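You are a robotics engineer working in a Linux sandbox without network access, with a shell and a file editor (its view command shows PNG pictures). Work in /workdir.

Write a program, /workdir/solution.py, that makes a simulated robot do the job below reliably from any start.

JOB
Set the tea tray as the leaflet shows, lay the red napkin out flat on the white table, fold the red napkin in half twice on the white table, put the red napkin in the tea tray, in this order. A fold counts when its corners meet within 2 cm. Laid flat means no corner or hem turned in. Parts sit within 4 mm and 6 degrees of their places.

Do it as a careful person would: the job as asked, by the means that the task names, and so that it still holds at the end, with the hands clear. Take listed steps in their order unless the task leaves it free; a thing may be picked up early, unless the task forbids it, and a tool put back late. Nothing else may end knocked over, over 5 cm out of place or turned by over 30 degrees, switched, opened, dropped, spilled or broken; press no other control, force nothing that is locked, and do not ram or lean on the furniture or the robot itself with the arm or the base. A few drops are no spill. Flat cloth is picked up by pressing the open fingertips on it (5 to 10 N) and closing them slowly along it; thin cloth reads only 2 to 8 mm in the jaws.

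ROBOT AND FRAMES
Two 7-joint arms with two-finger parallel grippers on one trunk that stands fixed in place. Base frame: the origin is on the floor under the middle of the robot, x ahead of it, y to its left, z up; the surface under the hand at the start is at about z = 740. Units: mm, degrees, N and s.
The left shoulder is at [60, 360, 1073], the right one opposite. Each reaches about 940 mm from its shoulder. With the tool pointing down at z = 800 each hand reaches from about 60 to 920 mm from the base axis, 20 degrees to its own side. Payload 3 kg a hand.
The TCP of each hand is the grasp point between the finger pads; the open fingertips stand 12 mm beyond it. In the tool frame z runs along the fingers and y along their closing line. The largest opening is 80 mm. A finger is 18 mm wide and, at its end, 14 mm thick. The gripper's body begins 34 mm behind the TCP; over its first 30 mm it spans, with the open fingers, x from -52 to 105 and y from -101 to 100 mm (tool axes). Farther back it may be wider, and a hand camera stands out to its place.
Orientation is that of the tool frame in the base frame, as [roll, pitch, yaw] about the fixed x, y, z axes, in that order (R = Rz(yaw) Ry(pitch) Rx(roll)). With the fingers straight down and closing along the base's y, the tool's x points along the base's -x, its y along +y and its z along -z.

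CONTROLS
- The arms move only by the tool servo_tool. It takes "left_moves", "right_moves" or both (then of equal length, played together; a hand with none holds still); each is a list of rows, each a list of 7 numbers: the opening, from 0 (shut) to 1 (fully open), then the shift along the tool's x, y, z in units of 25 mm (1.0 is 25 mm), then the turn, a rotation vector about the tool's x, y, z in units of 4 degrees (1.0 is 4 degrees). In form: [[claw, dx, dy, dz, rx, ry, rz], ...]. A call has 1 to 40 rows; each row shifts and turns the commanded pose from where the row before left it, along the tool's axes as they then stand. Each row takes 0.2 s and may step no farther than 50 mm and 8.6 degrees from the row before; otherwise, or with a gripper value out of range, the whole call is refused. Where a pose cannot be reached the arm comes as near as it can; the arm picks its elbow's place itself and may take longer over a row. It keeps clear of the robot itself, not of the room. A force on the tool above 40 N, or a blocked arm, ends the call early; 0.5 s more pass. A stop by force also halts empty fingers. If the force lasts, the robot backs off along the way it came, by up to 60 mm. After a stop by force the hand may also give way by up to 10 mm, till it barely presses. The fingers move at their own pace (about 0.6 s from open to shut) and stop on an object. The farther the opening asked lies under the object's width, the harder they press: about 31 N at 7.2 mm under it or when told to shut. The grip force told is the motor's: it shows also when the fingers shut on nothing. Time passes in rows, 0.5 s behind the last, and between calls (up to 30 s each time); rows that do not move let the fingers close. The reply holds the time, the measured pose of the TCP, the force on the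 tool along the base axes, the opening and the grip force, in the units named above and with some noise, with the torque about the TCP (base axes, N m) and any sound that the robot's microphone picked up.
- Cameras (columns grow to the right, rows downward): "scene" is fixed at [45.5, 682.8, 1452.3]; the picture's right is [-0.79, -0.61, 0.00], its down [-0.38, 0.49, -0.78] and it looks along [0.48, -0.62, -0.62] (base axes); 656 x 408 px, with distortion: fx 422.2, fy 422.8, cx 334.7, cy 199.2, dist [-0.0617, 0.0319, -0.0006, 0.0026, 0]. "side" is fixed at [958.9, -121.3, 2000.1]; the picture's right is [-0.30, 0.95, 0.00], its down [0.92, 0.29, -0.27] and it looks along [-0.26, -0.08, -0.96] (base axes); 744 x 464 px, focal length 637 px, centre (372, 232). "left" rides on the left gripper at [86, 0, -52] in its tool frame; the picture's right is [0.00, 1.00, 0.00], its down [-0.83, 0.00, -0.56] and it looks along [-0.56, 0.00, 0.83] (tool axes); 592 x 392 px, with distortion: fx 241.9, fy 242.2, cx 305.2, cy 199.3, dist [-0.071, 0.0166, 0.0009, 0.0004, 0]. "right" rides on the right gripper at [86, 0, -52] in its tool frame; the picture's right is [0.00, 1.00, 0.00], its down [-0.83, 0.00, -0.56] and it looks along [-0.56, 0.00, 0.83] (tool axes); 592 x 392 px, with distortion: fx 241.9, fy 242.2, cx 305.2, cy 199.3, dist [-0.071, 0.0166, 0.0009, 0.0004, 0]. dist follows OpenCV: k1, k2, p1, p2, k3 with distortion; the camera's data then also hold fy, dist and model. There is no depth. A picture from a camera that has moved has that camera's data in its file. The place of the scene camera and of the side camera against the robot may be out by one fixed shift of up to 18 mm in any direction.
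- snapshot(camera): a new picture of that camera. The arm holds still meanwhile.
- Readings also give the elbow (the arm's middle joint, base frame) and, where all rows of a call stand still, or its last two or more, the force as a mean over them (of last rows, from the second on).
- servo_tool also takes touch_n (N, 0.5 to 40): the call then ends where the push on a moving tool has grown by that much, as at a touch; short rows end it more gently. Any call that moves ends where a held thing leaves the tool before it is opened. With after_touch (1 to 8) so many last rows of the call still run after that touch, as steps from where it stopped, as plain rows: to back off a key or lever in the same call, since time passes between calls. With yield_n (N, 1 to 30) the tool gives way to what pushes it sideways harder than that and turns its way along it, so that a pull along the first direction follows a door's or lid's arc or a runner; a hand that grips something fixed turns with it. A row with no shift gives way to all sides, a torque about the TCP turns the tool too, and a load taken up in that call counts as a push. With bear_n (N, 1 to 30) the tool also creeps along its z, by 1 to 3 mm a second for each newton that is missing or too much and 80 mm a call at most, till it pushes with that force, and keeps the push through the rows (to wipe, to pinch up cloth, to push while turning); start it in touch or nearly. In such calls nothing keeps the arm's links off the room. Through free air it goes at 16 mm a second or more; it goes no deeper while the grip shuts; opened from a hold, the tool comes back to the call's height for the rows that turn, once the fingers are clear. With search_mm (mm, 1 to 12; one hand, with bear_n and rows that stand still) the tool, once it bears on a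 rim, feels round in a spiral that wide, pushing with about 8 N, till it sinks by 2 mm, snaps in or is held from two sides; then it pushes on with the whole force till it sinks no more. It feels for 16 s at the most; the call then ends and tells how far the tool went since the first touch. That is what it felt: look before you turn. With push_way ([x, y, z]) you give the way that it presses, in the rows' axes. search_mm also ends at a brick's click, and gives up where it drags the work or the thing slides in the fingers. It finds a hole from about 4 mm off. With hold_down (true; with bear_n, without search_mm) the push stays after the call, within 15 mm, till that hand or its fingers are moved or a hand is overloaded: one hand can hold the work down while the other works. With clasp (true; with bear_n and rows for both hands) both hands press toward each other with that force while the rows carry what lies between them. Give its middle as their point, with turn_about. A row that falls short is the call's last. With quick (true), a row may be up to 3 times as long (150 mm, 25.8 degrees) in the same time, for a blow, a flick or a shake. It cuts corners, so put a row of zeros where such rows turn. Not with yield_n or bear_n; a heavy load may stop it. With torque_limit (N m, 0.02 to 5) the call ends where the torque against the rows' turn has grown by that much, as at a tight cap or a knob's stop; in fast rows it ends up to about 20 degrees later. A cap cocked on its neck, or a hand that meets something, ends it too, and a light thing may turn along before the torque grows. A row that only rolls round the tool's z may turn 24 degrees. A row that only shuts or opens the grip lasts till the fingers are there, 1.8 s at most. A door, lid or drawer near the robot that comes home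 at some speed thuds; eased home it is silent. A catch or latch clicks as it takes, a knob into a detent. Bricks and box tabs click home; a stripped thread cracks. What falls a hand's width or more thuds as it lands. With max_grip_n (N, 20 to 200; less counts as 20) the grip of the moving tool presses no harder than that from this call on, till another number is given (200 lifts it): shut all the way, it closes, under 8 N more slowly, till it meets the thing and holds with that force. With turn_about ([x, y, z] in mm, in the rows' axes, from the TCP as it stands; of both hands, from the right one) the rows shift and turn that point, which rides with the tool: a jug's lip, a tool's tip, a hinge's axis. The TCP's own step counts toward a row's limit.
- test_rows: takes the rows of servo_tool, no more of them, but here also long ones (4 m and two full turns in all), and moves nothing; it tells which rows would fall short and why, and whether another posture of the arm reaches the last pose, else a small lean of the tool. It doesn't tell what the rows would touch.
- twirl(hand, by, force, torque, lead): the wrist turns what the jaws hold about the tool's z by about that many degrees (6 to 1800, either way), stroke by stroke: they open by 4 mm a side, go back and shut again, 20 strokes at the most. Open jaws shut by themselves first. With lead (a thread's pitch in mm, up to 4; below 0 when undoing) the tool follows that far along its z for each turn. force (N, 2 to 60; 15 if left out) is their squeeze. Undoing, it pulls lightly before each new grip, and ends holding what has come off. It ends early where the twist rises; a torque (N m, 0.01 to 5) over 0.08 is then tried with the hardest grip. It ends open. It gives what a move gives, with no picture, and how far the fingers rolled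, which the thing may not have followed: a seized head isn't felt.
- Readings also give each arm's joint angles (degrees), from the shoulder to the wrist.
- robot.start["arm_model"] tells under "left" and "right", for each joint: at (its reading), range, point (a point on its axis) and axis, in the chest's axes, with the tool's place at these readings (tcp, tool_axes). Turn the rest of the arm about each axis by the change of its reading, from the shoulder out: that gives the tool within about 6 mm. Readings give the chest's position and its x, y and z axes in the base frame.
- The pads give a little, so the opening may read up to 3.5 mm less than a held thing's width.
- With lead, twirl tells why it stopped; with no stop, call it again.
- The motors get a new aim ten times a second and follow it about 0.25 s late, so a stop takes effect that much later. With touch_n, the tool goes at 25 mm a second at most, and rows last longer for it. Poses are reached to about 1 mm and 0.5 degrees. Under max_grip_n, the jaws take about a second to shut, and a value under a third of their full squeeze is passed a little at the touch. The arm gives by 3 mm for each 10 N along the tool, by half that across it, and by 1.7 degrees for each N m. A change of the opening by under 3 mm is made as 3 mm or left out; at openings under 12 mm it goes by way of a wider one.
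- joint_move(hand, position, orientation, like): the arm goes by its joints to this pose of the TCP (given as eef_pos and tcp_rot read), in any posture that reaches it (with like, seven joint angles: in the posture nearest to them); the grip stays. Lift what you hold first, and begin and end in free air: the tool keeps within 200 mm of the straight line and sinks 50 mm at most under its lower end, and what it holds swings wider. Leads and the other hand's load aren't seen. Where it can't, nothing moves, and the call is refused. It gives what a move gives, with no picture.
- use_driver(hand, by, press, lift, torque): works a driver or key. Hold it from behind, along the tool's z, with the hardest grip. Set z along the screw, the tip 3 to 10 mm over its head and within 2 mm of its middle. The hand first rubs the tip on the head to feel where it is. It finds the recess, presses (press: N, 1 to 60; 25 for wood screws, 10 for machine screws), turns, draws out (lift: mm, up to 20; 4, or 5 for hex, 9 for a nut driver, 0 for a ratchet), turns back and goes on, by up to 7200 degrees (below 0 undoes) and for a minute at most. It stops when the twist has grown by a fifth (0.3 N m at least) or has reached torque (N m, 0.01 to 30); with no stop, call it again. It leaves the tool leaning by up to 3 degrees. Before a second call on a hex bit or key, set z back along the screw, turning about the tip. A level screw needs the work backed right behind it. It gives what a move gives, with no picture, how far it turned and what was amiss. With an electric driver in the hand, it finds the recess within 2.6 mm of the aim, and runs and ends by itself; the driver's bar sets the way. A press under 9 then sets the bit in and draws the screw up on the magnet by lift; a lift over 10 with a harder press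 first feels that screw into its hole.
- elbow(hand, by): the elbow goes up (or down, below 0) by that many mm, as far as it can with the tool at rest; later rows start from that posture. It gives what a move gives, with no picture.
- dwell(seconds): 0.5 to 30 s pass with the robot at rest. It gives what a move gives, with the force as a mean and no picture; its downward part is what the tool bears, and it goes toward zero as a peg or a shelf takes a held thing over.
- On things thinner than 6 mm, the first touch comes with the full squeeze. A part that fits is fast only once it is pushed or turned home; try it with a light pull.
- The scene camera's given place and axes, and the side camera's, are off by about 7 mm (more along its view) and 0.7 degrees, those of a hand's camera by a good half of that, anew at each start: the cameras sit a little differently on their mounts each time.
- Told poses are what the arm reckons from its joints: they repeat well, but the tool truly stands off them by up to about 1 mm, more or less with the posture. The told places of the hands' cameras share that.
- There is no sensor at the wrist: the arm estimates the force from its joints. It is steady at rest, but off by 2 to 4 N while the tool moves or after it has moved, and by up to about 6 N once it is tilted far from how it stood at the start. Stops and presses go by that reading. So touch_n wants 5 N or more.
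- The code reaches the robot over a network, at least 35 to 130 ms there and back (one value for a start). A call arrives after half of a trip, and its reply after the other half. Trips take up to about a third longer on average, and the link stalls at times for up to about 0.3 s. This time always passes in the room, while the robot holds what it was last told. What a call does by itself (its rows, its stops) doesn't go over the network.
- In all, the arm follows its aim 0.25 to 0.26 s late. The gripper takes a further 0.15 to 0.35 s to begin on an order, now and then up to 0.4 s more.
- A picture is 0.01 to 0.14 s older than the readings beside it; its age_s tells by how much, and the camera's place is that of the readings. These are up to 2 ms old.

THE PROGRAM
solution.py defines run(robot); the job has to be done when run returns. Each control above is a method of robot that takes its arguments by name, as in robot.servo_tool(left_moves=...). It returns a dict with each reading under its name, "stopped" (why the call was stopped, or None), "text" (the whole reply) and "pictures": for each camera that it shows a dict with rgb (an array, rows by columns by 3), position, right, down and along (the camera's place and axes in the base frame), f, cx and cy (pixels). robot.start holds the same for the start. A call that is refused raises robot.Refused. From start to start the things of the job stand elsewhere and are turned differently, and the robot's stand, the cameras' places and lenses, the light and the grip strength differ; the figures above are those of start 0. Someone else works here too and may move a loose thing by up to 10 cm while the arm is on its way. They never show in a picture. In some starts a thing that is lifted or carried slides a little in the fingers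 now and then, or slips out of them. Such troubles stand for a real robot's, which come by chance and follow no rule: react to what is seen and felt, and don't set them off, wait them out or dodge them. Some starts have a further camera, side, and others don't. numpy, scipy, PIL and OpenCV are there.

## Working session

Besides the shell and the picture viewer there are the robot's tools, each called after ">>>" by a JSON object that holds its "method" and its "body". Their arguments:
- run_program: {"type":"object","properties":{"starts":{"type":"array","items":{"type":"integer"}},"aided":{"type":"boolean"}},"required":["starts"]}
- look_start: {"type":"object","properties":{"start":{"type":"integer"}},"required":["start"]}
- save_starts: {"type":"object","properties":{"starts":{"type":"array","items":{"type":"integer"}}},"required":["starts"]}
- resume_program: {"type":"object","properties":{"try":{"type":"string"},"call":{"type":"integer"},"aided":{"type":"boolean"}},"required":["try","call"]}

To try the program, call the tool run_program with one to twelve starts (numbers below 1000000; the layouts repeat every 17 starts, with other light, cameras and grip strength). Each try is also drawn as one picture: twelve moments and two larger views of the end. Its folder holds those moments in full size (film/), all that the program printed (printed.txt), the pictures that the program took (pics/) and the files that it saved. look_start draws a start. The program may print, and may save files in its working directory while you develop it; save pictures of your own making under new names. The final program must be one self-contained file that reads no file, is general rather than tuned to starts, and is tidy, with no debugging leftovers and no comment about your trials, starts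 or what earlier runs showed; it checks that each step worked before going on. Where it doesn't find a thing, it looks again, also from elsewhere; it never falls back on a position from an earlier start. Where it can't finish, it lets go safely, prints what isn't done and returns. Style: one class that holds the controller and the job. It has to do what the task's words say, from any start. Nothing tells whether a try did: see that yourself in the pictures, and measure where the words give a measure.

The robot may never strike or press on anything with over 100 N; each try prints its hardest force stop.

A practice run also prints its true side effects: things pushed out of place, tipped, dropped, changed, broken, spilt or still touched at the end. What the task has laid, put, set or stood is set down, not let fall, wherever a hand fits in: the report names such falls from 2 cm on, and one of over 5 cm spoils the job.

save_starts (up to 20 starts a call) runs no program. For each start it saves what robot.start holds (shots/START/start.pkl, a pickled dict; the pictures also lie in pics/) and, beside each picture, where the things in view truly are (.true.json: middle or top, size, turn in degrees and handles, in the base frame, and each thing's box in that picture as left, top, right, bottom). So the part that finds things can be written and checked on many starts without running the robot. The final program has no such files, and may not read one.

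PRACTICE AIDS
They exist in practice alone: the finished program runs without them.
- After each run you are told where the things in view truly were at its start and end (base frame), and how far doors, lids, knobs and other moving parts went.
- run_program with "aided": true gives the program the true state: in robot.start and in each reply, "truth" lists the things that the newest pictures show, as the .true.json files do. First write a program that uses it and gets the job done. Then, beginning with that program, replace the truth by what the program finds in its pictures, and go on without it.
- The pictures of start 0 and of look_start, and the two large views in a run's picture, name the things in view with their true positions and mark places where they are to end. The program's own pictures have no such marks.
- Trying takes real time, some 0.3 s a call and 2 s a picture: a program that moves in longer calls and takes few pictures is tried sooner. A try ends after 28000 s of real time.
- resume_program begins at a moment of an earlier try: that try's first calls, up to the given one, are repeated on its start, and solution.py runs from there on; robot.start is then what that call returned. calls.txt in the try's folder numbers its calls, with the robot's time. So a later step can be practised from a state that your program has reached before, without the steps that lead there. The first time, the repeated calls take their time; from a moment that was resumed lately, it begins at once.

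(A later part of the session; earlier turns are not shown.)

View /workdir/v/a.png

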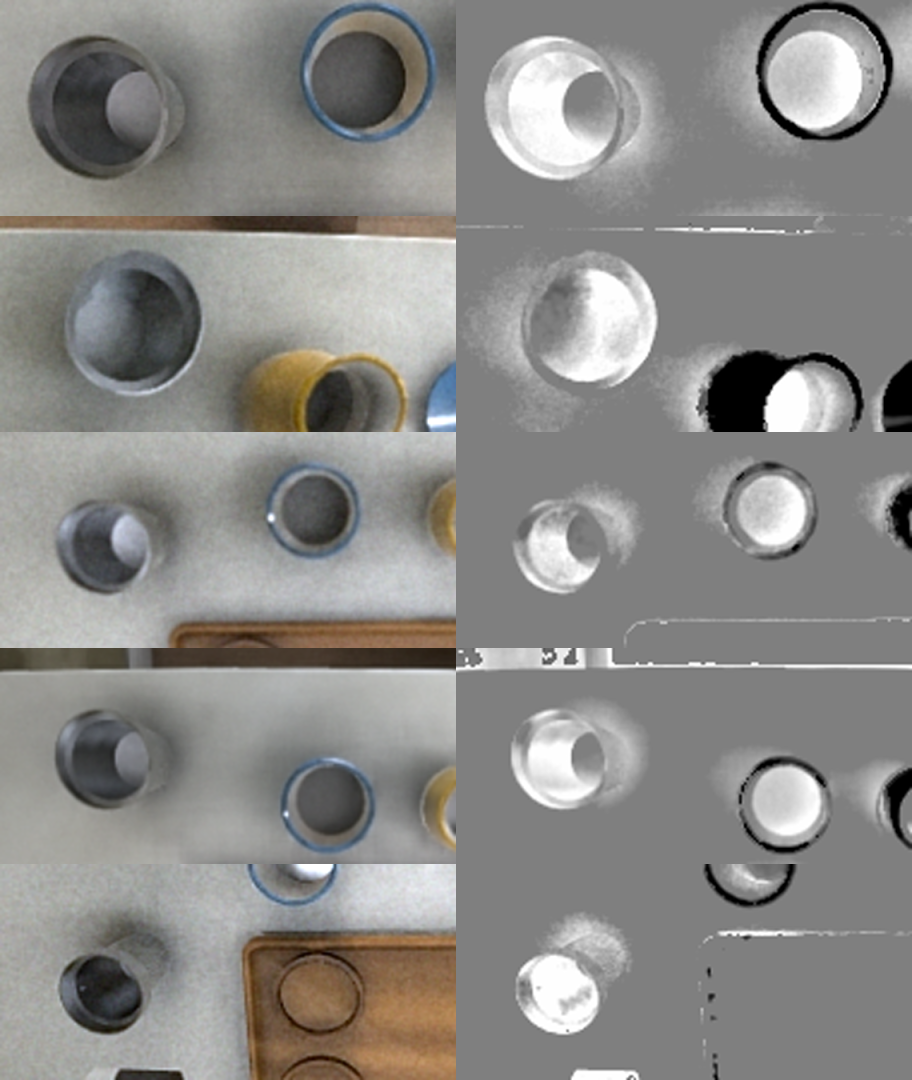

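```bash
cd /workdir && ls src dev && cat src/a_head.py src/b_core.py
```

```text
dev:
all.py
base.py
calib.py
cam.py
cnt
col.py
e1.py
e10.py
e11.py
e12.py
e13.py
e14.py
e15.py
e16.py
e17.py
e18.py
e19.py
e2.py
e20.py
e3.py
e4.py
e5.py
e6.py
e7.py
e8.py
e9.py
g.sh
hook.py
mont.py
nap_dev.py
off.py
pk.py
prof.py
ring.py
t1.py
t2.py
t3.py
t4.py
tr.py
vw.py

src:
a_head.py
b_core.py
c_tray.py
d_parts.py
e_flat.py
f_fold.py
"""Sets the tea tray, lays the napkin flat, folds it twice and puts it in the tray."""
import cv2
import numpy as np
from scipy.ndimage import gaussian_filter1d, map_coordinates
from scipy.optimize import least_squares
from scipy.spatial.transform import Rotation

HANDS = ("left", "right")
SHOULDER = {"left": np.array([60.0, 360.0]), "right": np.array([60.0, -360.0])}
ELBOW_UP = [0.0, 0.0, 0.0, 120.0, 0.0, 60.0, 0.0]
TABLE = 740.0
TOUCH = TABLE + 12.5            # height of the TCP when the fingertips touch the table
TABLE_BOX = (200, 1000, -800, 600)
FINGER_ROW = 255                # the fingers show below this row of a hand camera's picture
TRAY_HALF = np.array([133.8, 183.6])
TRAY_RIM = TABLE + 20
TRAY_FLOOR = TABLE + 7
NAPKIN = 310.0
OVERHANG = 30.0

# profile: (radius, height) from the foot up. tint: the mix of red, green and blue that marks the part.
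# grip: height of the TCP over the foot. ring: its place across the tray. seat: height of its foot there.
PARTS = {
    "tea glass": dict(profile=[(25, 0), (28.7, 88)], tint=(-1, 1, 0),
                      grip=68, width=56.5, ring=86.5, seat=7),
    "tea infuser": dict(profile=[(20, 0), (23, 60), (28, 60.1), (28, 72)], tint=(-0.5, 0, 0),
                        grip=72, width=56.3, ring=86.5, seat=35),
    "sugar pot": dict(profile=[(26, 0), (28.5, 8), (28.5, 55)], tint=(-1, 0, 1),
                      grip=44, width=57, ring=0, seat=7),
    "sugar pot lid": dict(profile=[(23.5, 0), (23.5, 6), (29, 6.1), (29, 9), (7, 15), (8.3, 31.5)],
                          tint=(-1, 0, 1), grip=26, width=16.2, ring=0, seat=56),
    "milk jug": dict(profile=[(25, 0), (28.5, 22), (21.5, 53), (25.3, 69)], tint=(0, 1, -1),
                     grip=54, width=46.7, ring=-86.5, seat=7),
}


def turn(axis, degrees):
    """Rotation matrix about a base axis (by name) or about a vector."""
    vector = np.eye(3)["xyz".index(axis)] if isinstance(axis, str) else unit(axis)
    return Rotation.from_rotvec(vector * np.radians(degrees)).as_matrix()


def tool(yaw=0.0, tilt=0.0):
    """Fingers down; at yaw 0 they close along y. A positive tilt raises the camera."""
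    return turn("z", yaw) @ np.diag([-1.0, 1.0, -1.0]) @ turn("y", tilt)


def at(xy, z):
    return np.array([xy[0], xy[1], z], float)


def unit(vector):
    return np.asarray(vector, float) / (np.linalg.norm(vector, axis=-1, keepdims=True) + 1e-12)


def heading(vector):
    return np.degrees(np.arctan2(vector[1], vector[0]))


def axes(degrees):
    """The x and y axes, as rows, of a frame turned in the table's plane."""
    return turn("z", degrees)[:2, :2].T


def wrap(degrees, period, middle=0.0):
    return (degrees - middle + period / 2) % period - period / 2 + middle


class TeaJob:
    """The controller (motion and cameras) and the job that is built on it."""

    def __init__(self, robot):
        self.robot = robot
        self.state = robot.start
        self.claw = {hand: 1.0 for hand in HANDS}
        self.mount = {hand: np.zeros(6) for hand in HANDS}
        self.white = {}
        self.tray = None
        self.near_edge = None
        self.left_edge = None

    # ---------------------------------------------------------------- motion

    def position(self, hand):
        return np.array(self.state[hand + "_eef_pos"], float)

    def orientation(self, hand):
        return Rotation.from_euler("xyz", self.state[hand + "_tcp_rot"], degrees=True).as_matrix()

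    def opening(self, hand):
        return self.state[hand + "_opening"]

    def legs(self, hand, way):
        """Pairs of (position, orientation, claw) along a way; None keeps a value."""
        before = (self.position(hand), self.orientation(hand), self.claw[hand])
        for point in way:
            after = tuple(old if new is None else new for old, new in zip(before, point))
            yield before, after
            before = after

    def rows(self, hand, way, counts):
        rows = []
        for ((p0, r0, c0), (p1, r1, c1)), count in zip(self.legs(hand, way), counts):
            spin = Rotation.from_matrix(r0.T @ r1).as_rotvec() / count
            for i in range(count):
                frame = r0 @ Rotation.from_rotvec(spin * i).as_matrix()
                rows.append([float(np.clip(c0 + (c1 - c0) * (i + 1) / count, 0, 1)),
                             *(frame.T @ (p1 - p0) / count / 25).tolist(),
                             *(np.degrees(spin) / 4).tolist()])
        return rows

    def move(self, ways, step=40.0, least=1, rest=2, **options):
        """Lead the hands along their ways together; True if no call was stopped."""
        counts = np.max([[max(np.linalg.norm(b[0] - a[0]) / step,
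                              np.degrees(Rotation.from_matrix(a[1].T @ b[1]).magnitude()) / 8)
                          for a, b in self.legs(hand, way)] for hand, way in ways.items()], axis=0)
        counts = np.maximum(np.ceil(counts), least).astype(int)
        rows = {hand: self.rows(hand, way, counts) for hand, way in ways.items()}
        for own in rows.values():
            own += [[own[-1][0]] + [0.0] * 6] * rest
        for first in range(0, counts.sum() + rest, 40):
            part = {hand: own[first:first + 40] for hand, own in rows.items()}
            self.state = self.robot.servo_tool(
                **{hand + "_moves": own for hand, own in part.items()}, **options)
            self.claw.update({hand: own[-1][0] for hand, own in part.items()})
            if self.state["stopped"]:
                return False
        return True

    def go(self, hand, *way, **options):
        return self.move({hand: way}, **options)

    def reached(self, hand, position, orientation):
        off = Rotation.from_matrix(self.orientation(hand).T @ orientation).magnitude()
        return np.linalg.norm(self.position(hand) - position) < 6 and np.degrees(off) < 4

    def swing(self, hand, position, orientation):
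        """Go by the joints to a high pose, with the elbow up."""
        try:
            self.state = self.robot.joint_move(
                hand=hand, position=position.tolist(), like=ELBOW_UP,
                orientation=Rotation.from_matrix(orientation).as_euler("xyz", degrees=True).tolist())
        except self.robot.Refused:
            pass

    def fly(self, hand, position, orientation, claw=None, clear=TABLE + 90, step=45.0):
        """Go up to a clear height, across and down; True if the hand got there."""
        for attempt in range(2):
            here = self.position(hand)
            top = max(clear, min(here[2], position[2]))
            way = [(at(here, top), None, None)] if here[2] < top - 5 else []
            way.append((at(position, max(top, position[2])), orientation, claw))
            if position[2] < top:
                way.append((position, None, None))
            if not self.go(hand, *way, step=step) or self.reached(hand, position, orientation):
                break
            if attempt == 0:
                self.go(hand, (at(self.position(hand), TABLE + 230), None, None))
                self.swing(hand, at(position, max(position[2], TABLE + 230)), orientation)
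        return self.reached(hand, position, orientation)

    def park(self, hand):
        """Lift a hand and take it aside, with its elbow up."""
        place = np.array([400.0, SHOULDER[hand][1] * (1.8 if hand == "left" else 1.25), TABLE + 330])
        if self.reached(hand, place, tool()):
            return
        self.go(hand, (at(self.position(hand), max(self.position(hand)[2], TABLE + 230)), None, None),
                (None, None, 1.0), rest=0)
        self.swing(hand, place, tool())
        if not self.reached(hand, place, tool()):
            self.fly(hand, place, tool())

    # --------------------------------------------------------------- cameras

    def look(self, hand):
        return self.view(hand, self.robot.snapshot(camera=hand)["pictures"][hand])

    def view(self, hand, picture):
        """A picture of a hand's camera, scaled so that the table is white, with its geometry."""
        u, _, vt = np.linalg.svd(np.array([picture[k] for k in ("right", "down", "along")], float))
        view = {"hand": hand, "place": np.array(picture["position"], float), "axes": u @ vt,
                "focal": np.array([picture["f"], picture.get("fy", picture["f"])]),
                "centre": np.array([picture["cx"], picture["cy"]]),
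                "dist": np.array(picture.get("dist", [0.0] * 5), float),
                "opening": self.opening(hand), "rgb": np.asarray(picture["rgb"], np.float32)}
        if hand not in self.white:
            pixels = self.plan(view, view["rgb"], TABLE_BOX, TABLE, 8.0)
            pixels = pixels[np.isfinite(pixels[..., 0])]
            level = pixels.min(axis=1)
            self.white[hand] = np.median(pixels[level >= np.percentile(level, 85)], axis=0)
        view["rgb"] = view["rgb"] / self.white[hand]
        logs = np.log(cv2.GaussianBlur(view["rgb"], (0, 0), 0.8) + 0.02)
        view["warm"] = logs[..., 0] - logs[..., 1]
        view["yellow"] = logs[..., 1] - logs[..., 2]
        return view

    def camera(self, view, mount=None):
        """Place and axes of a view's camera with the correction of its mount."""
        mount = self.mount[view["hand"]] if mount is None else mount
        return (view["place"] + mount[:3] @ view["axes"],
                Rotation.from_rotvec(np.radians(mount[3:])).as_matrix() @ view["axes"])

    def project(self, view, points, mount=None):
        place, frame = self.camera(view, mount)
        local = (points - place) @ frame.T
        depth = np.maximum(local[..., 2], 1e-3)
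        x, y = local[..., 0] / depth, local[..., 1] / depth
        k1, k2, p1, p2 = view["dist"][:4]
        r2 = np.minimum(x * x + y * y, 4.0)
        gain = 1 + k1 * r2 + k2 * r2 * r2
        bent = np.stack([x * gain + 2 * p1 * x * y + p2 * (r2 + 2 * x * x),
                         y * gain + 2 * p2 * x * y + p1 * (r2 + 2 * y * y)], axis=-1)
        return bent * view["focal"] + view["centre"]

    def in_sight(self, view, uv):
        """Which pixels lie in the picture and are not hidden by the hand's own fingers."""
        aside = np.abs(uv[..., 0] - view["centre"][0])
        fingers = (uv[..., 1] > FINGER_ROW) & (aside > view["opening"] - 10)
        return np.all((uv > 4) & (uv < np.array(view["rgb"].shape[1::-1]) - 5), axis=-1) & ~fingers

    def sample(self, view, image, points):
        """An image's values at a grid of points in space; NaN where they are out of sight."""
        uv = self.project(view, points).astype(np.float32)
        values = cv2.remap(np.asarray(image, np.float32), uv, None, cv2.INTER_LINEAR)
        values[~self.in_sight(view, uv)] = np.nan
        return values

    def plan(self, view, image, box, z, grain):
        """An image laid out on the plane at height z: rows along x, columns along y."""
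        x, y = np.meshgrid(np.arange(box[0], box[1], grain), np.arange(box[2], box[3], grain),
                           indexing="ij")
        return self.sample(view, image, np.stack([x, y, np.full_like(x, z)], axis=-1))
```

```bash
cd /workdir && cat src/c_tray.py src/d_parts.py
```

```text
    def edges(self, view, tint, points, outward, reach):
        """Near each point of an outline, where a tint falls off most sharply toward the outside.

        Gives the pixels, the directions across and the sharpness, which is 0 out of sight.
        """
        uv = self.project(view, points)
        along = unit(self.project(view, points + np.cross([0, 0, 1], outward)) - uv)
        across = along[:, ::-1] * [-1, 1]
        steps = np.arange(-reach - 3, reach + 3.01, 0.25)
        spots = (uv[:, None] + steps[:, None] * across[:, None]).astype(np.float32)
        image = view["rgb"] @ np.float32(tint)
        values = sum(cv2.remap(image, spots + np.float32(k * along[:, None]), None, cv2.INTER_LINEAR)
                     for k in (-1, 0, 1)) / 3
        fall = -4 * gaussian_filter1d(values, 3, axis=1, order=1)
        rows, best = np.arange(len(uv)), 12 + fall[:, 12:-12].argmax(axis=1)
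        before, peak, after = (fall[rows, best + k] for k in (-1, 0, 1))
        offset = steps[best] + np.clip((before - after) / (before - 2 * peak + after - 1e-9) / 8, -0.2, 0.2)
        found = self.in_sight(view, uv) & (peak >= before) & (peak >= after)
        return uv + offset[:, None] * across, across, peak * found

    # ------------------------------------------------ the tray and the table

    def on_tray(self, offset):
        return self.tray[:2] + np.asarray(offset, float) @ axes(self.tray[2])

    def spot_tray(self, view):
        """Rough place and turn of the tray: a wooden oblong with a rim of something else, or None."""
        wood = (view["warm"] > 0.12) & (view["yellow"] > 0.8 * view["warm"] - 0.03) & (view["yellow"] < 0.9)
        seen = np.nan_to_num(self.plan(view, wood * 2.0 - 1, TABLE_BOX, TRAY_RIM, 4.0))
        cells = np.stack(np.meshgrid(*[np.arange(-260, 261, 4.0)] * 2, indexing="ij"), axis=-1)
        best, place = 0.9, None
        for yaw in range(-30, 31, 3):
            out = (np.abs(cells @ axes(yaw).T) - TRAY_HALF).max(axis=-1)
            inner, border = (out < 0) & (out > -40), (out > 0) & (out < 24)
            score = cv2.filter2D(seen, -1, np.float32(inner / inner.sum() - border / border.sum()),
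                                 borderType=cv2.BORDER_CONSTANT)
            if score.max() > best:
                cell = np.array(np.unravel_index(score.argmax(), score.shape))
                best, place = score.max(), np.append(cell * 4.0 + TABLE_BOX[::2], yaw)
        return place

    def tray_rim(self, tray):
        """Points on the outside of the tray's rim, and the outward direction at each."""
        points, outward = [], []
        for k, sign in ((0, 1), (0, -1), (1, 1), (1, -1)):
            for shift in np.arange(18 - TRAY_HALF[1 - k], TRAY_HALF[1 - k] - 17, 8.0):
                points.append(np.roll([sign * TRAY_HALF[k], shift], k))
                outward.append(np.roll([sign, 0.0], k))
        points, outward = np.array(points) @ axes(tray[2]) + tray[:2], np.array(outward) @ axes(tray[2])
        return np.insert(points, 2, TRAY_RIM, axis=1), np.insert(outward, 2, 0, axis=1)

    def fit_tray(self, views, move_tray=True, move_camera=False):
        """Fit the tray's place, the camera's mount, or both, to the rim; True if the rim fits."""
        hand = views[0]["hand"]
        start = np.concatenate([self.tray, self.mount[hand]])
        play = np.concatenate([np.full(3, 100 if move_tray else 1e-3),
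                               np.repeat([3, 0.4], 3) if move_camera else np.full(6, 1e-3)])
        fit = start
        for reach in (14, 6, 3, 2):
            points, outward = self.tray_rim(fit[:3])
            found = []
            for view in views:
                pixels, across, sharpness = self.edges(view, (1, 0, -1), points, outward, reach)
                inside = np.sum((view["place"] - points) * outward, axis=1) < 0
                found.append((view, pixels, across, (sharpness > 0.025) & inside))

            def misses(values):
                rim = self.tray_rim(values[:3])[0]
                return np.concatenate([
                    np.sum((self.project(view, rim, values[3:]) - pixels) * across, axis=1)[good]
                    for view, pixels, across, good in found] + [0.3 * (values - start) / play])

            fit = least_squares(misses, fit, loss="cauchy", f_scale=reach / 6).x
            self.mount[hand] = fit[3:]
        if np.sum(np.abs(misses(fit)[:-9]) < 0.7) < 40 * len(views):
            self.mount[hand] = start[3:]
            return False
        self.tray = fit[:3]
        return True

    def table_edge(self, view, inside, way):
        """Coordinate of the table's edge that lies from the point inside along an axis, or None."""
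        way = np.array(way, float)
        aside = np.linspace(-150, 150, 31)[:, None] * np.abs(way[::-1])
        steps = np.arange(0, 400, 0.5)
        points = np.insert(inside + aside[:, None] + steps[:, None] * way, 2, TABLE, axis=2)
        light = self.sample(view, view["rgb"].min(axis=2), points)
        drop = np.median(np.nan_to_num(-gaussian_filter1d(light, 3, axis=1, order=1)), axis=0)
        return (inside + way * steps[drop.argmax()]) @ np.abs(way) if drop.max() > 0.008 else None

    # ------------------------------------------------------ seeing the parts

    def silhouette(self, view, name, foot):
        """Points on the outline of an upright part, from its foot, and the outward direction at each."""
        radii, heights = np.array(PARTS[name]["profile"], float).T
        levels = np.union1d(heights, np.arange(0, heights[-1], 4.0))
        radii = np.interp(levels, heights, radii)
        angles = np.radians(np.arange(0, 360, 4.0))
        outward = np.tile(np.stack([np.cos(angles), np.sin(angles), 0 * angles], axis=1), (len(levels), 1))
        points = outward * np.repeat(radii, len(angles))[:, None]
        points[:, 2] = np.repeat(levels, len(angles))
        rays = self.camera(view)[0] - foot - points
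        passing = points[:, None, :2] + (rays[:, :2] / rays[:, 2:])[:, None] * (levels - points[:, 2:])[..., None]
        free = (np.linalg.norm(passing, axis=2) - radii).min(axis=1) > -0.1
        points, outward = points[free], outward[free]
        apart = np.unique(np.round(self.project(view, points + foot) / 2), axis=0, return_index=True)[1]
        return points[apart], outward[apart]

    def likeness(self, view, name):
        """How well each pixel matches a part's colour: 1 fully, 0 not, -1 like a rival part."""
        warm, yellow = view["warm"], view["yellow"]
        blue = np.clip((-warm - yellow - 0.1) / 0.2, 0, 1)
        ochre = np.clip((yellow - 1.8 * warm) / 0.1, 0, 1) * (warm > 0.06) * (yellow > 0.2)
        if name == "tea glass":
            return np.clip((yellow - warm - 0.05) / 0.12, 0, 1) * (warm < 0.08) * (yellow > 0)
        if name == "tea infuser":
            grey = (np.abs(warm) < 0.15) & (np.abs(yellow - 0.1) < 0.25)
            light = view["rgb"].mean(axis=2)
            return np.clip((0.6 - light) / 0.35, 0, 1) * grey - np.maximum(blue, ochre) * (light > 0.2)
        return ochre if name == "milk jug" else blue

    def ground(self, point):
        """Height of the surface at a place, or None off the table's open part."""
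        local = axes(self.tray[2]) @ (point[:2] - self.tray[:2])
        if point[0] < self.near_edge or local[0] > TRAY_HALF[0] + 10 or point[1] < self.wall:
            return None
        return TRAY_FLOOR if np.all(np.abs(local) < TRAY_HALF) else TABLE

    def spot_part(self, view, name, around, reach):
        """Scores and feet of the places within reach at which the part's colour fills its outline best."""
        colour, (top_radius, height) = self.likeness(view, name), PARTS[name]["profile"][-1]
        shifts = np.stack(np.meshgrid(*[np.arange(-18, 19, 3.0)] * 2, [0.0]), axis=-1).reshape(-1, 1, 3)
        span = np.arange(-39 * (reach // 39), reach + 1, 39.0)
        spots = []
        for place in np.stack(np.meshgrid(around[0] + span, around[1] + span), axis=-1).reshape(-1, 2):
            if self.ground(place) is None:
                continue
            cell = at(place, self.ground(place))
            if np.sum(self.sample(view, colour, cell + 2 * shifts + [0, 0, height / 2]) > 0.5) < 3:
                continue
            points, outward = self.silhouette(view, name, cell)
            wall, beside, mouth = (
                self.sample(view, colour, cell + shifts + offsets)
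                for offsets in (points - 1.7 * outward, points + 3.5 * outward,
                                outward * top_radius * 0.6 + [0, 0, height]))
            wall, mouth = np.nan_to_num(wall).mean(axis=1), np.nan_to_num(mouth, nan=0.3).mean(axis=1)
            score = wall - 0.6 * mouth if name in ("sugar pot", "milk jug") else (wall + mouth) / 2
            score = score - np.nan_to_num(beside, nan=0.2).clip(0, 1).mean(axis=1)
            spots.append((score.max(), cell + shifts[score.argmax(), 0]))
        return sorted(spots, key=lambda spot: -spot[0])[:3]

    def fit_part(self, view, name, foot):
        """Fit an upright part's outline to the picture; gives its foot and the share that fits."""
        fit = np.append(foot[:2], 0.0)
        for reach in (6, 3, 2):
            points, outward = self.silhouette(view, name, at(fit, foot[2]))
            pixels, across, sharpness = self.edges(
                view, PARTS[name]["tint"], at(fit, foot[2]) + points, outward, reach)
            weight = np.clip(sharpness / 0.03, 0, 1)

            def misses(values):
                uv = self.project(view, at(values, foot[2]) + points + values[2] * outward)
                return np.append(np.sum((uv - pixels) * across, axis=1) * weight, 1.5 * values[2])

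            fit = least_squares(misses, fit, loss="cauchy", f_scale=reach / 4).x
        fitting = (np.abs(misses(fit)[:-1]) < weight) & (weight > 0.3)
        shown = self.in_sight(view, pixels).sum()
        return at(fit, foot[2]), fitting.sum() / max(shown, 0.7 * len(points))

    def find_part(self, views, name, around, reach):
        """The foot of a part that stands upright within reach of a place, or None."""
        best, found = 0.17, None
        for view in views:
            for score, foot in self.spot_part(view, name, around, reach):
                if score > best:
                    foot, share = self.fit_part(view, name, foot)
                    if share > 0.35 and score * share > best:
                        best, found = score * share, foot
        self.dbg = best
        return found
```

```bash
cd /workdir && cat src/e_flat.py src/f_fold.py
```

```text
    # ----------------------------------------------------- seeing the napkin

    def red_outline(self, view, around, z=TABLE + 1, reach=420.0):
        """Outline of the largest red patch on the plane at z, and whether all of it shows."""
        box = (around[0] - reach, around[0] + reach, around[1] - reach, around[1] + reach)
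        score = self.plan(view, view["warm"] - 0.8 * view["yellow"], box, z, 1.5)
        red = cv2.morphologyEx((score > 0.27).astype(np.uint8), cv2.MORPH_OPEN, np.ones((3, 3)))
        patches = cv2.findContours(red, cv2.RETR_EXTERNAL, cv2.CHAIN_APPROX_NONE)[0]
        patch = max(patches, key=cv2.contourArea, default=None)
        if patch is None or cv2.contourArea(patch) < 800:
            return None, False
        cells = patch[:, 0, ::-1]
        unseen = cv2.dilate(np.isnan(score).astype(np.uint8), np.ones((5, 5)), borderValue=1)
        return cells * 1.5 + [box[0], box[2]], not unseen[cells[:, 0], cells[:, 1]].any()

    def shape(self, outline):
        """The rectangle that hugs an outline best, and how far the outline falls back from it."""
        def gaps(yaw):
            local = outline @ axes(yaw).T
            return np.minimum(local - local.min(axis=0), local.max(axis=0) - local).min(axis=1)

        yaw = max(np.arange(-45, 45, 0.5), key=lambda a: np.exp(-gaps(a) / 5).sum())
        local = outline @ axes(yaw).T
        low, high = local.min(axis=0), local.max(axis=0)
        box = np.array([low, [low[0], high[1]], high, [high[0], low[1]]]) @ axes(yaw)
        outward = np.array([[-1, -1], [-1, 1], [1, 1], [1, -1]])
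        return {"outline": outline, "yaw": yaw, "centre": box.mean(axis=0), "size": high - low,
                "gaps": gaps(yaw), "area": cv2.contourArea(outline.astype(np.float32)),
                "corners": outline[np.argmax(local @ outward.T, axis=0)]}

    def see_napkin(self, hand, around):
        """Look at the napkin from above, from other places too until all of it shows."""
        for attempt in range(5):
            self.fly(hand, at(around - [25, 0], TABLE + 335 + 25 * attempt), tool(0, 10), 1.0)
            outline, whole = self.red_outline(self.look(hand), around)
            if whole:
                return self.shape(outline)
            if outline is None:
                around = around + [(-120, 0), (120, -200), (0, 400), (0, -200), (0, 0)][attempt]
            else:
                around = (outline.min(axis=0) + outline.max(axis=0)) / 2
        raise RuntimeError("the napkin cannot be found")

    # ------------------------------------------------------- laying it flat

    def work_spot(self):
        """Middle of the free part of the table beside the tray."""
        return np.array([self.near_edge + NAPKIN / 2 + 40,
                         (self.tray[1] + TRAY_HALF[1] + self.left_edge) / 2])

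    def slide(self, hand, start, goal, spin):
        """Rest the open fingertips on the napkin and slide it over the table."""
        self.fly(hand, at(start, TOUCH + 25), tool(-spin / 2), 0.8)
        self.go(hand, (at(start, TOUCH + 4), None, None), rest=0)
        count = int(max(3, np.linalg.norm(goal - start) / 12, abs(spin) / 4))
        self.go(hand, (None, None, None), (at(goal, self.position(hand)[2]), tool(spin / 2), None),
                least=[5, count], rest=1, bear_n=5)
        self.go(hand, (at(self.position(hand), TOUCH + 50), None, None), rest=0)

    def turned_in(self, napkin, round_number):
        """The place on the outline where the cloth is turned in most and the way out, or None."""
        outline, gaps = napkin["outline"], gaussian_filter1d(napkin["gaps"], 6, mode="wrap")
        lack = NAPKIN - napkin["size"]
        if gaps.max() > max(20, lack.max() / 2):
            i = int(gaps.argmax())
            along = unit(outline[(i + 20) % len(outline)] - outline[i - 20])
            out = np.array([along[1], -along[0]])
            return outline[i], out * np.sign(out @ (outline[i] - napkin["centre"]))
        if lack.max() < 20:
            return None
        k = int(lack.argmax())
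        out = axes(napkin["yaw"])[k] * (1 if round_number // 3 % 2 else -1)
        aside = np.array([out[1], -out[0]]) * (round_number % 3 - 1) * 100
        aim = napkin["centre"] + out * napkin["size"][k] / 2 + aside
        return outline[np.linalg.norm(outline - aim, axis=1).argmin()], out

    def brush(self, spot, out):
        """Roll a fold outward with the fingertips just above the table."""
        far = np.linalg.norm(spot - SHOULDER["left"]) > 740
        yaw = wrap(heading(out), 180, -20)
        pose = tool(yaw, -12 * np.sign(axes(yaw)[0] @ (spot - SHOULDER["left"])) if far else 0)
        height = TOUCH + (5.5 if far else 4.0)
        start, end = spot - out * 45, spot + out * 20
        self.fly("left", at(start, height + 25), pose, 0.4)
        self.go("left", (at(start, height), None, None), (at(end, height), None, None),
                (at(end + out * 8, height + 40), None, None), step=12, rest=0)

    def lay_flat(self, napkin):
        """Brush out whatever is turned in until the napkin is a full square on the work spot."""
        home = self.work_spot()
        for round_number in range(40):
            fold = self.turned_in(napkin, round_number)
            goal = home - (fold[1] * 20 if fold else 0)
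            off = np.linalg.norm(napkin["centre"] - goal)
            if off > (45 if fold else 15) or abs(napkin["yaw"]) > (12 if fold else 4):
                self.slide("left", napkin["centre"], goal, -napkin["yaw"])
            elif fold:
                self.brush(*fold)
            else:
                return napkin
            napkin = self.see_napkin("left", home)
        raise RuntimeError("the napkin does not lie flat")


    def press_corners(self, napkin):
        """Pat down the corners within reach, so that none stands up."""
        for corner in napkin["corners"]:
            spot = corner + unit(napkin["centre"] - corner) * 8
            if np.linalg.norm(spot - SHOULDER["left"]) < 770:
                if self.fly("left", at(spot, TOUCH + 30), tool(), 0.0):
                    self.go("left", (at(spot, TOUCH), None, None), (at(spot, TOUCH + 30), None, None),
                            step=10, rest=0)

    # --------------------------------------------------------------- folding

    def first_fold(self, napkin):
        """Pinch the middles of two opposite hems, lift, and lay the two halves down together."""
        along, across = axes(napkin["yaw"])
        near_right, near_left, far_left, far_right = napkin["corners"]
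        grips = {"left": (near_left + far_left) / 2 - across * 20,
                 "right": (near_right + far_right) / 2 + across * 20}
        poses = {"left": tool(napkin["yaw"] - 90), "right": tool(napkin["yaw"] + 90)}

        def both(*points, claw=None, **options):
            return self.move({hand: [(at(grips[hand] + along * shift, TOUCH + height), poses[hand], claw)
                                     for shift, height in points] for hand in HANDS}, **options)

        for hand in HANDS:
            self.fly(hand, at(grips[hand], TOUCH + 35), poses[hand], 0.5)
        both((0, 7.5), rest=0)
        self.move({hand: [(None, None, None), (None, None, 0.0)] for hand in HANDS},
                  least=[7, 6], rest=3, bear_n=7)
        both((0, 5), (0, 5), (0, 35), least=[1, 2, 4], rest=0)
        hang, ahead = NAPKIN / 2 - 15, max(0.0, 520 - napkin["centre"][0])
        if both((0, 60), (0, hang + 50), (35 + ahead, hang + 50), (35 + ahead, hang + 25), step=20):
            both((ahead + 20, hang), (ahead - 25, 0.72 * hang), (ahead - 0.8 * hang, 25),
                 (ahead - hang, 8), step=15)
        self.move({hand: [(None, None, 0.4), (None, None, None),
                          (self.position(hand) + [0, 0, 70], None, None)] for hand in HANDS},
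                  least=[1, 2, 4], rest=0)

    def pad_pose(self, tip, way, lean, yaw, width=0.0):
        """Pose with the rear fingertip at tip and the hand leaning toward the level direction way."""
        leaning = turn(np.cross([0, 0, 1], at(way, 0)), lean)
        return tip + leaning @ at(way * width / 2, TOUCH - TABLE), leaning @ tool(yaw), width / 80

    def hang_over_edge(self, napkin, hand, y):
        """Give the napkin a quarter turn and slide it till its near end is past the table's edge."""
        depth = napkin["size"][1]
        spot = np.array([self.near_edge + depth / 2 + 10, max(y, napkin["centre"][1])])
        self.slide(hand, napkin["centre"], spot, 90 - napkin["yaw"])
        for attempt in range(4):
            napkin = self.see_napkin(hand, spot)
            goal = np.array([self.near_edge - OVERHANG + napkin["size"][0] / 2, y])
            if np.all(np.abs(napkin["centre"] - goal) < [5, 15]) and abs(napkin["yaw"]) < 2.5:
                return napkin
            self.slide(hand, napkin["centre"], goal, -napkin["yaw"])
            spot = goal
        raise RuntimeError("the napkin does not slide to the table's edge")

    def end_of(self, napkin, sign):
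        """Middle of the napkin's far (sign 1) or near (sign -1) end."""
        along, across = frame = axes(napkin["yaw"])
        local = (napkin["outline"] - napkin["centre"]) @ frame.T * [sign, 1]
        hem = local[(local[:, 0] > 0) & (np.abs(local[:, 1]) < 30), 0]
        sides = local[np.abs(local[:, 0] - np.median(hem) + 25) < 15, 1]
        return napkin["centre"] + along * sign * np.median(hem) + across * (sides.min() + sides.max()) / 2

    def scoop(self, hand, end):
        """Raise the overhanging end with one pad and shut on its faces; gives the fingertips' place."""
        ahead, yaw, lean, wide = np.array([1.0, 0.0]), 90 if hand == "right" else -90, -20, 76.0
        overhang, depth = self.near_edge - end[0], turn("y", lean) @ [0, 0, 15]
        arc = [np.array([self.near_edge - overhang * np.cos(angle) + min(4, 2 + 4 * angle), end[1],
                         TABLE + 1 + overhang * np.sin(angle)]) - depth
               for angle in np.radians(np.linspace(0, 55, 7))]

        def pose(tip, width=wide):
            return self.pad_pose(tip, ahead, lean, yaw, width)

        if not self.fly(hand, *pose(arc[0] + [-20, 0, 45]), clear=TABLE + 130):
            raise RuntimeError("the table's edge is out of reach")
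        self.go(hand, pose(arc[0] + [-20, 0, -1]), pose(arc[0] + [-9, 0, -1]), step=12, rest=0)
        self.go(hand, *map(pose, arc), step=6, rest=1)
        widths, rise = np.linspace(wide, 0, 11), np.array([6.0, 0, 8])
        self.go(hand, *[pose(arc[-1] + rise * i / 12, widths[max(0, i - 2)])[:2] + (widths[min(i, 10)] / 80,)
                        for i in range(1, 13)], step=6)
        return arc[-1] + rise

    def let_down(self, hand, tip, way, yaw):
        """Open the front finger away from the held hem, so that it sinks flat, and rise."""
        self.go(hand, (None, None, 0.2), (None, None, None),
                self.pad_pose(tip + [0, 0, 10], way, 12, yaw, 56),
                self.pad_pose(tip + [0, 0, 70], way, 0, yaw, 56), least=[1, 3, 4, 3], rest=0)

    def second_fold(self, hand, strip):
        """Take the strip's near end at the table's edge and carry it over onto the far end."""
        ahead, yaw = np.array([1.0, 0.0]), 90 if hand == "right" else -90
        start = self.scoop(hand, self.end_of(strip, -1))
        goal = at(self.end_of(strip, 1) - axes(strip["yaw"])[0] * 27, TABLE + 14)
        arch = [self.pad_pose(start + (goal - start) * (1 - np.cos(np.pi * t)) / 2
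                              + [0, 0, 85 * np.sin(np.pi * t)], ahead, 32 * t - 20, yaw)
                for t in np.linspace(0, 1, 15)[1:]]
        self.go(hand, *arch, step=20)
        self.let_down(hand, goal, ahead, yaw)

    def carry_to_tray(self, square):
        """Take all four layers at the table's edge and lay the napkin down on the tray's free part."""
        way, hang = np.array([0.0, 1.0]), NAPKIN / 2 - 20
        start = self.scoop("right", self.end_of(square, -1))
        goal = at(self.tray[:2] + [0, 48 + NAPKIN / 4 - 22], TRAY_FLOOR + 14)
        self.go("right", self.pad_pose(start + [30, 0, 70], np.array([1.0, 0.0]), -10, 90),
                self.pad_pose(at(start + [60, 0, 0], TABLE + hang + 45), way, 0, 90),
                self.pad_pose(goal + [0, -hang - 25, hang + 25], way, 0, 0), step=15)
        self.go("right", *[self.pad_pose(goal + [0, -back * hang, up * hang], way, lean, 0)
                           for back, up, lean in ((1.1, 0.9, 0), (0.8, 0.65, 4), (0.2, 0.13, 10), (0, 0, 12))],
                step=12)
        self.let_down("right", goal, way, 0)
```

```bash
cd /workdir && cat mk.sh dev/hook.py dev/nap_dev.py dev/e19.py dev/off.py dev/t4.py
```

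```text
#!/bin/bash
cd /workdir; rm -f dev/cnt/*; cat src/[a-f]_*.py dev/hook.py dev/nap_dev.py dev/$1.py > solution.py

import pickle, time
LOG=open('log.txt','w')
def log(*a):
    LOG.write(' '.join(str(np.round(x,1).tolist()) if isinstance(x,(np.ndarray,np.floating)) else str(x) for x in a)+'\n'); LOG.flush()
GLASS={(531,30):0,(505,-33):1,(459,-109):2,(481,-27):3,(372,-89):4,(466,-47):5,(416,10):6,(322,116):7,(434,-35):8,(511,-114):9,(419,82):10,(480,73):11,(501,-24):12,(483,23):13,(481,67):14,(387,93):15,(406,2):16}
class Spy:
    def __init__(s,r): s.r=r; s.start=r.start; s.Refused=r.Refused; s.T={}; s.pics=[]; s.last=r.start; s.note(r.start); s.n=0; s.tag=''
    def note(s,r):
        for x in r.get('truth') or []: s.T[x['name']+('_top' if 'top' in x else '')]=x
    def __getattr__(s,k):
        def call(**kw):
            r=getattr(s.r,k)(**kw); s.n+=1
            import sys; f=sys._getframe(1); chain=[]
            while f and len(chain)<5: chain.append(f.f_code.co_name); f=f.f_back
            chain=[c for c in chain if c not in('move','go','look','fly','run','<module>','_run_code')]
            if k=='snapshot':
                s.note(r); s.pics.append((kw['camera'],'/'.join(chain)+s.tag,r,{a:b for a,b in s.last.items() if a!='pictures'}))
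                with open('log.pks','ab') as o: pickle.dump(s.pics[-1],o)
                log(f'  #{s.n} snap',kw['camera'],len(s.pics)-1,'/'.join(chain))
            elif k=='servo_tool':
                s.last=r
                for h in('left','right'):
                    if h+'_moves' in kw: log(f"  #{s.n} [{r['clock']:.0f}] {'/'.join(chain[:2])} {h} n={len(kw[h+'_moves'])} {r[h+'_eef_pos']} {r[h+'_tcp_rot']} F {r[h+'_contact_force']} open {r[h+'_opening']}",'STOP '+r['stopped'][:110] if r['stopped'] else '')
                ex=[l[:200] for l in r['text'].split('\n') if not l.startswith(('left_','right_','left joints','right joints','clock','chest','head','stop'))]
                if ex: log('     TEXT',ex)
            elif k in('joint_move','elbow'):
                s.last=r; h=kw['hand']; log(f"  #{s.n} [{r['clock']:.0f}] {k} {'/'.join(chain[:2])} {h} {r[h+'_eef_pos']} {r[h+'_tcp_rot']} J {r[h+'_joint angles']}",'STOP '+r['stopped'][:110] if r['stopped'] else '')
            return r
        return call
class Dev(TeaJob):
    BACK,ON,WIDE=45,20,.4
    def truth(s,tag):
        n=s.robot.T['red napkin']; C=np.array(n['own_corners'])
        log('NAP',tag,(C-[*s.tray[:2],740]).astype(int).tolist(),'open',n['lies_open'],'top',n['top_z'],{k:v for k,v in n.items() if k not in('own_corners','lies_open','top_z','name','corners','box','centre')} or ''); return C[:,:2]
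    def see_napkin(s,hand,around):
        n=super().see_napkin(hand,around); s.short(n); return n
    def short(s,n):
        t=s.robot.T['red napkin']; C=np.array(t['own_corners'])
        log('N',f"c{np.round(n['centre']-s.tray[:2])} yaw {n['yaw']} size {n['size'].round()} gap {n['gaps'].max():.0f} area {n['area']/310**2:.2f} |",' '.join('(%d,%d,%d)'%tuple(c) for c in C-[*C[1,:2],740]),'top',t['top_z'],'max %.0f'%np.linalg.norm(C[:,None]-C,axis=2).max())
    def resumed(s):
        s.robot.snapshot(camera="side"); T=s.robot.T; s.tray=np.array(T["white table_top"]["top"][:2]+[0.])-[50,93,0]; s.near_edge=s.tray[0]-263; s.left_edge=s.tray[1]+628
        s.claw={h:min(1,s.opening(h)/80) for h in HANDS}
    def now(s,tag):
        s.robot.snapshot(camera="side"); return s.truth(tag)
    def setup(s):
        T=s.robot.T; s.tray=np.array(T['tea tray']['centre'][:2]+[0.]); s.near_edge=s.tray[0]-263; s.left_edge=s.tray[1]+628
        g=np.array(T['tea glass']['centre']); s.L=GLASS.get((int(g[0]),int(g[1])))
        if s.L is None: return
        s.park('left'); t=s.tray[:2]+[86.5,-129]
        s.fly('right',at(g,880),tool(),1,clear=900); s.go('right',(at(g,808),None,None),(None,None,0),rest=1)
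        s.fly('right',at(t,822),tool(),0,clear=900); s.go('right',(at(t,815.5),None,None),(None,None,1),step=4)
        g=np.array(T['sugar pot lid']['centre']); t=s.tray[:2]+[-86.5,-129]
        s.fly('right',at(g,830),tool(90),.55,clear=900); s.go('right',(at(g,767),None,None),(None,None,0),rest=1)
        s.fly('right',at(t,782),tool(90),0,clear=900); s.go('right',(at(t,774.5),None,None),(None,None,.55),step=4)
        s.park('right')
    def both(s,pts,Q,claw=None,**kw): return s.move({h:[(p[h],Q[h],claw) for p in pts] for h in Q},**kw)
def counter():
    import os
    for i in range(1000):
        try: os.close(os.open(f'/workdir/dev/cnt/{i}',os.O_CREAT|os.O_EXCL)); return i
        except FileExistsError: pass
def run(robot):
    s=Dev(Spy(robot)); s.resumed(); s.park('right')
    n=s.see_napkin('left',s.work_spot()); s.press_corners(n); n=s.see_napkin('left',s.work_spot())
    s.first_fold(n); s.park('right'); n=s.see_napkin('left',s.work_spot()); log('FOLD1',s.robot.n)
    y=s.tray[1]+285; hand='right' if np.linalg.norm([s.near_edge+285,y]-SHOULDER['right'])<760 else 'left'
    if hand=='left': y=max(y,110)
    else: s.park('left')
    n=s.hang_over_edge(n,hand,y); log('EDGE',hand,s.robot.n)
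    s.second_fold(hand,n); n=s.see_napkin(hand,n['centre']+[70,0]); log('FOLD2',s.robot.n)
    n=s.hang_over_edge(n,hand,y); s.park('left'); log('EDGE',s.robot.n)
    s.carry_to_tray(n); n=s.see_napkin('right',s.tray[:2]+[-20,48]); s.park('right')
"""offline access to the job class"""
import glob,pickle,numpy as np,cv2,sys
sys.path.insert(0,'/workdir/dev')
from mont import mont
src=''.join(open(f).read() for f in sorted(glob.glob('/workdir/src/[a-f]_*.py')))
exec(compile(src,'src','exec'),globals())
class R: start={}
def job(): return TeaJob(R)
def old(s): return pickle.load(open(f'/workdir/runs/006_start{s}/log.pkl','rb'))
def load(r,s):
    f=open(glob.glob(f'/workdir/runs/{int(r):03d}_*start{s}/log.pks')[0],'rb'); L=[]
    while 1:
        try: L.append(pickle.load(f))
        except EOFError: return L
def tr(r): return {x['name']+('_top' if 'top' in x else ''):x for x in r.get('truth') or []}
def show(v): return np.clip(v['rgb'][:,:,::-1]*220,0,255).astype(np.uint8).copy()
OLD=(17,18,19,20,24,26,28,31)
np.set_printoptions(precision=1,suppress=True,linewidth=200)
def V(j,x):
    j.state=x[3]; return j.view(x[0],x[2]['pictures'][x[0]])
_C={}
def cal(s):
    L=old(s); j=job(); T={}
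    for x in L[:9]: T.update(tr(x[2]))
    j.tray=np.array(T['tea tray']['centre'][:2]+[0.]); g=lambda tag:[V(j,x) for x in L if x[1]==tag and x[0]=='right']
    j.fit_tray(g('survey')+g('over')+g('tray'),True,True); return j,L,T
def foot(x): return np.array(x['centre'][:2]+[x['foot_top_z'][0]],float)
import sys,time; sys.path.insert(0,'/workdir/dev')
from off import *
np.set_printoptions(precision=1)
S={}; N={}
for s in OLD:
    j,L,T=cal(s); j.near_edge=j.tray[0]-275; j.wall=j.tray[1]-454; off=np.append(j.tray[:2]-T['tea tray']['centre'][:2],0); T={}
    for x in L:
        k,_,n0=x[1].partition(' '); T.update(tr(x[2]))
        if x[0]!='right' or k not in('hover','over','survey'): continue
        v=V(j,x)
        for n in PARTS:
            if n not in T: continue
            f=foot(T[n])+off; t0=time.time()
            if f[2]>750: continue
            h=j.find_part([v],n,j.tray[:2]-[100,0] if k!='hover' else f[:2]+[11,7],400 if k!='hover' else 130); kk=k if n!=n0 else 'own'
            vis=j.in_sight(v,j.project(v,f+[[0,0,0],[0,25,70],[0,-25,70],[-25,0,70],[25,0,70]])).all()
            if h is None:
                if vis: print(s,x[1],n,'none',j.project(v,f).round())
            elif np.linalg.norm(h-f)>4: print(s,x[1],n,'WRONG %.2f'%j.dbg,h-f,j.project(v,f).round(),vis)
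            else: S.setdefault((n,kk),[]).append([j.dbg,*(h-f)])
for k in sorted(S):
    a=np.array(S[k]); print(k,len(a),'val %.2f %.2f'%(a[:,0].min(),np.median(a[:,0])),'mean',a[:,1:3].mean(0),'sd',a[:,1:3].std(0))
```

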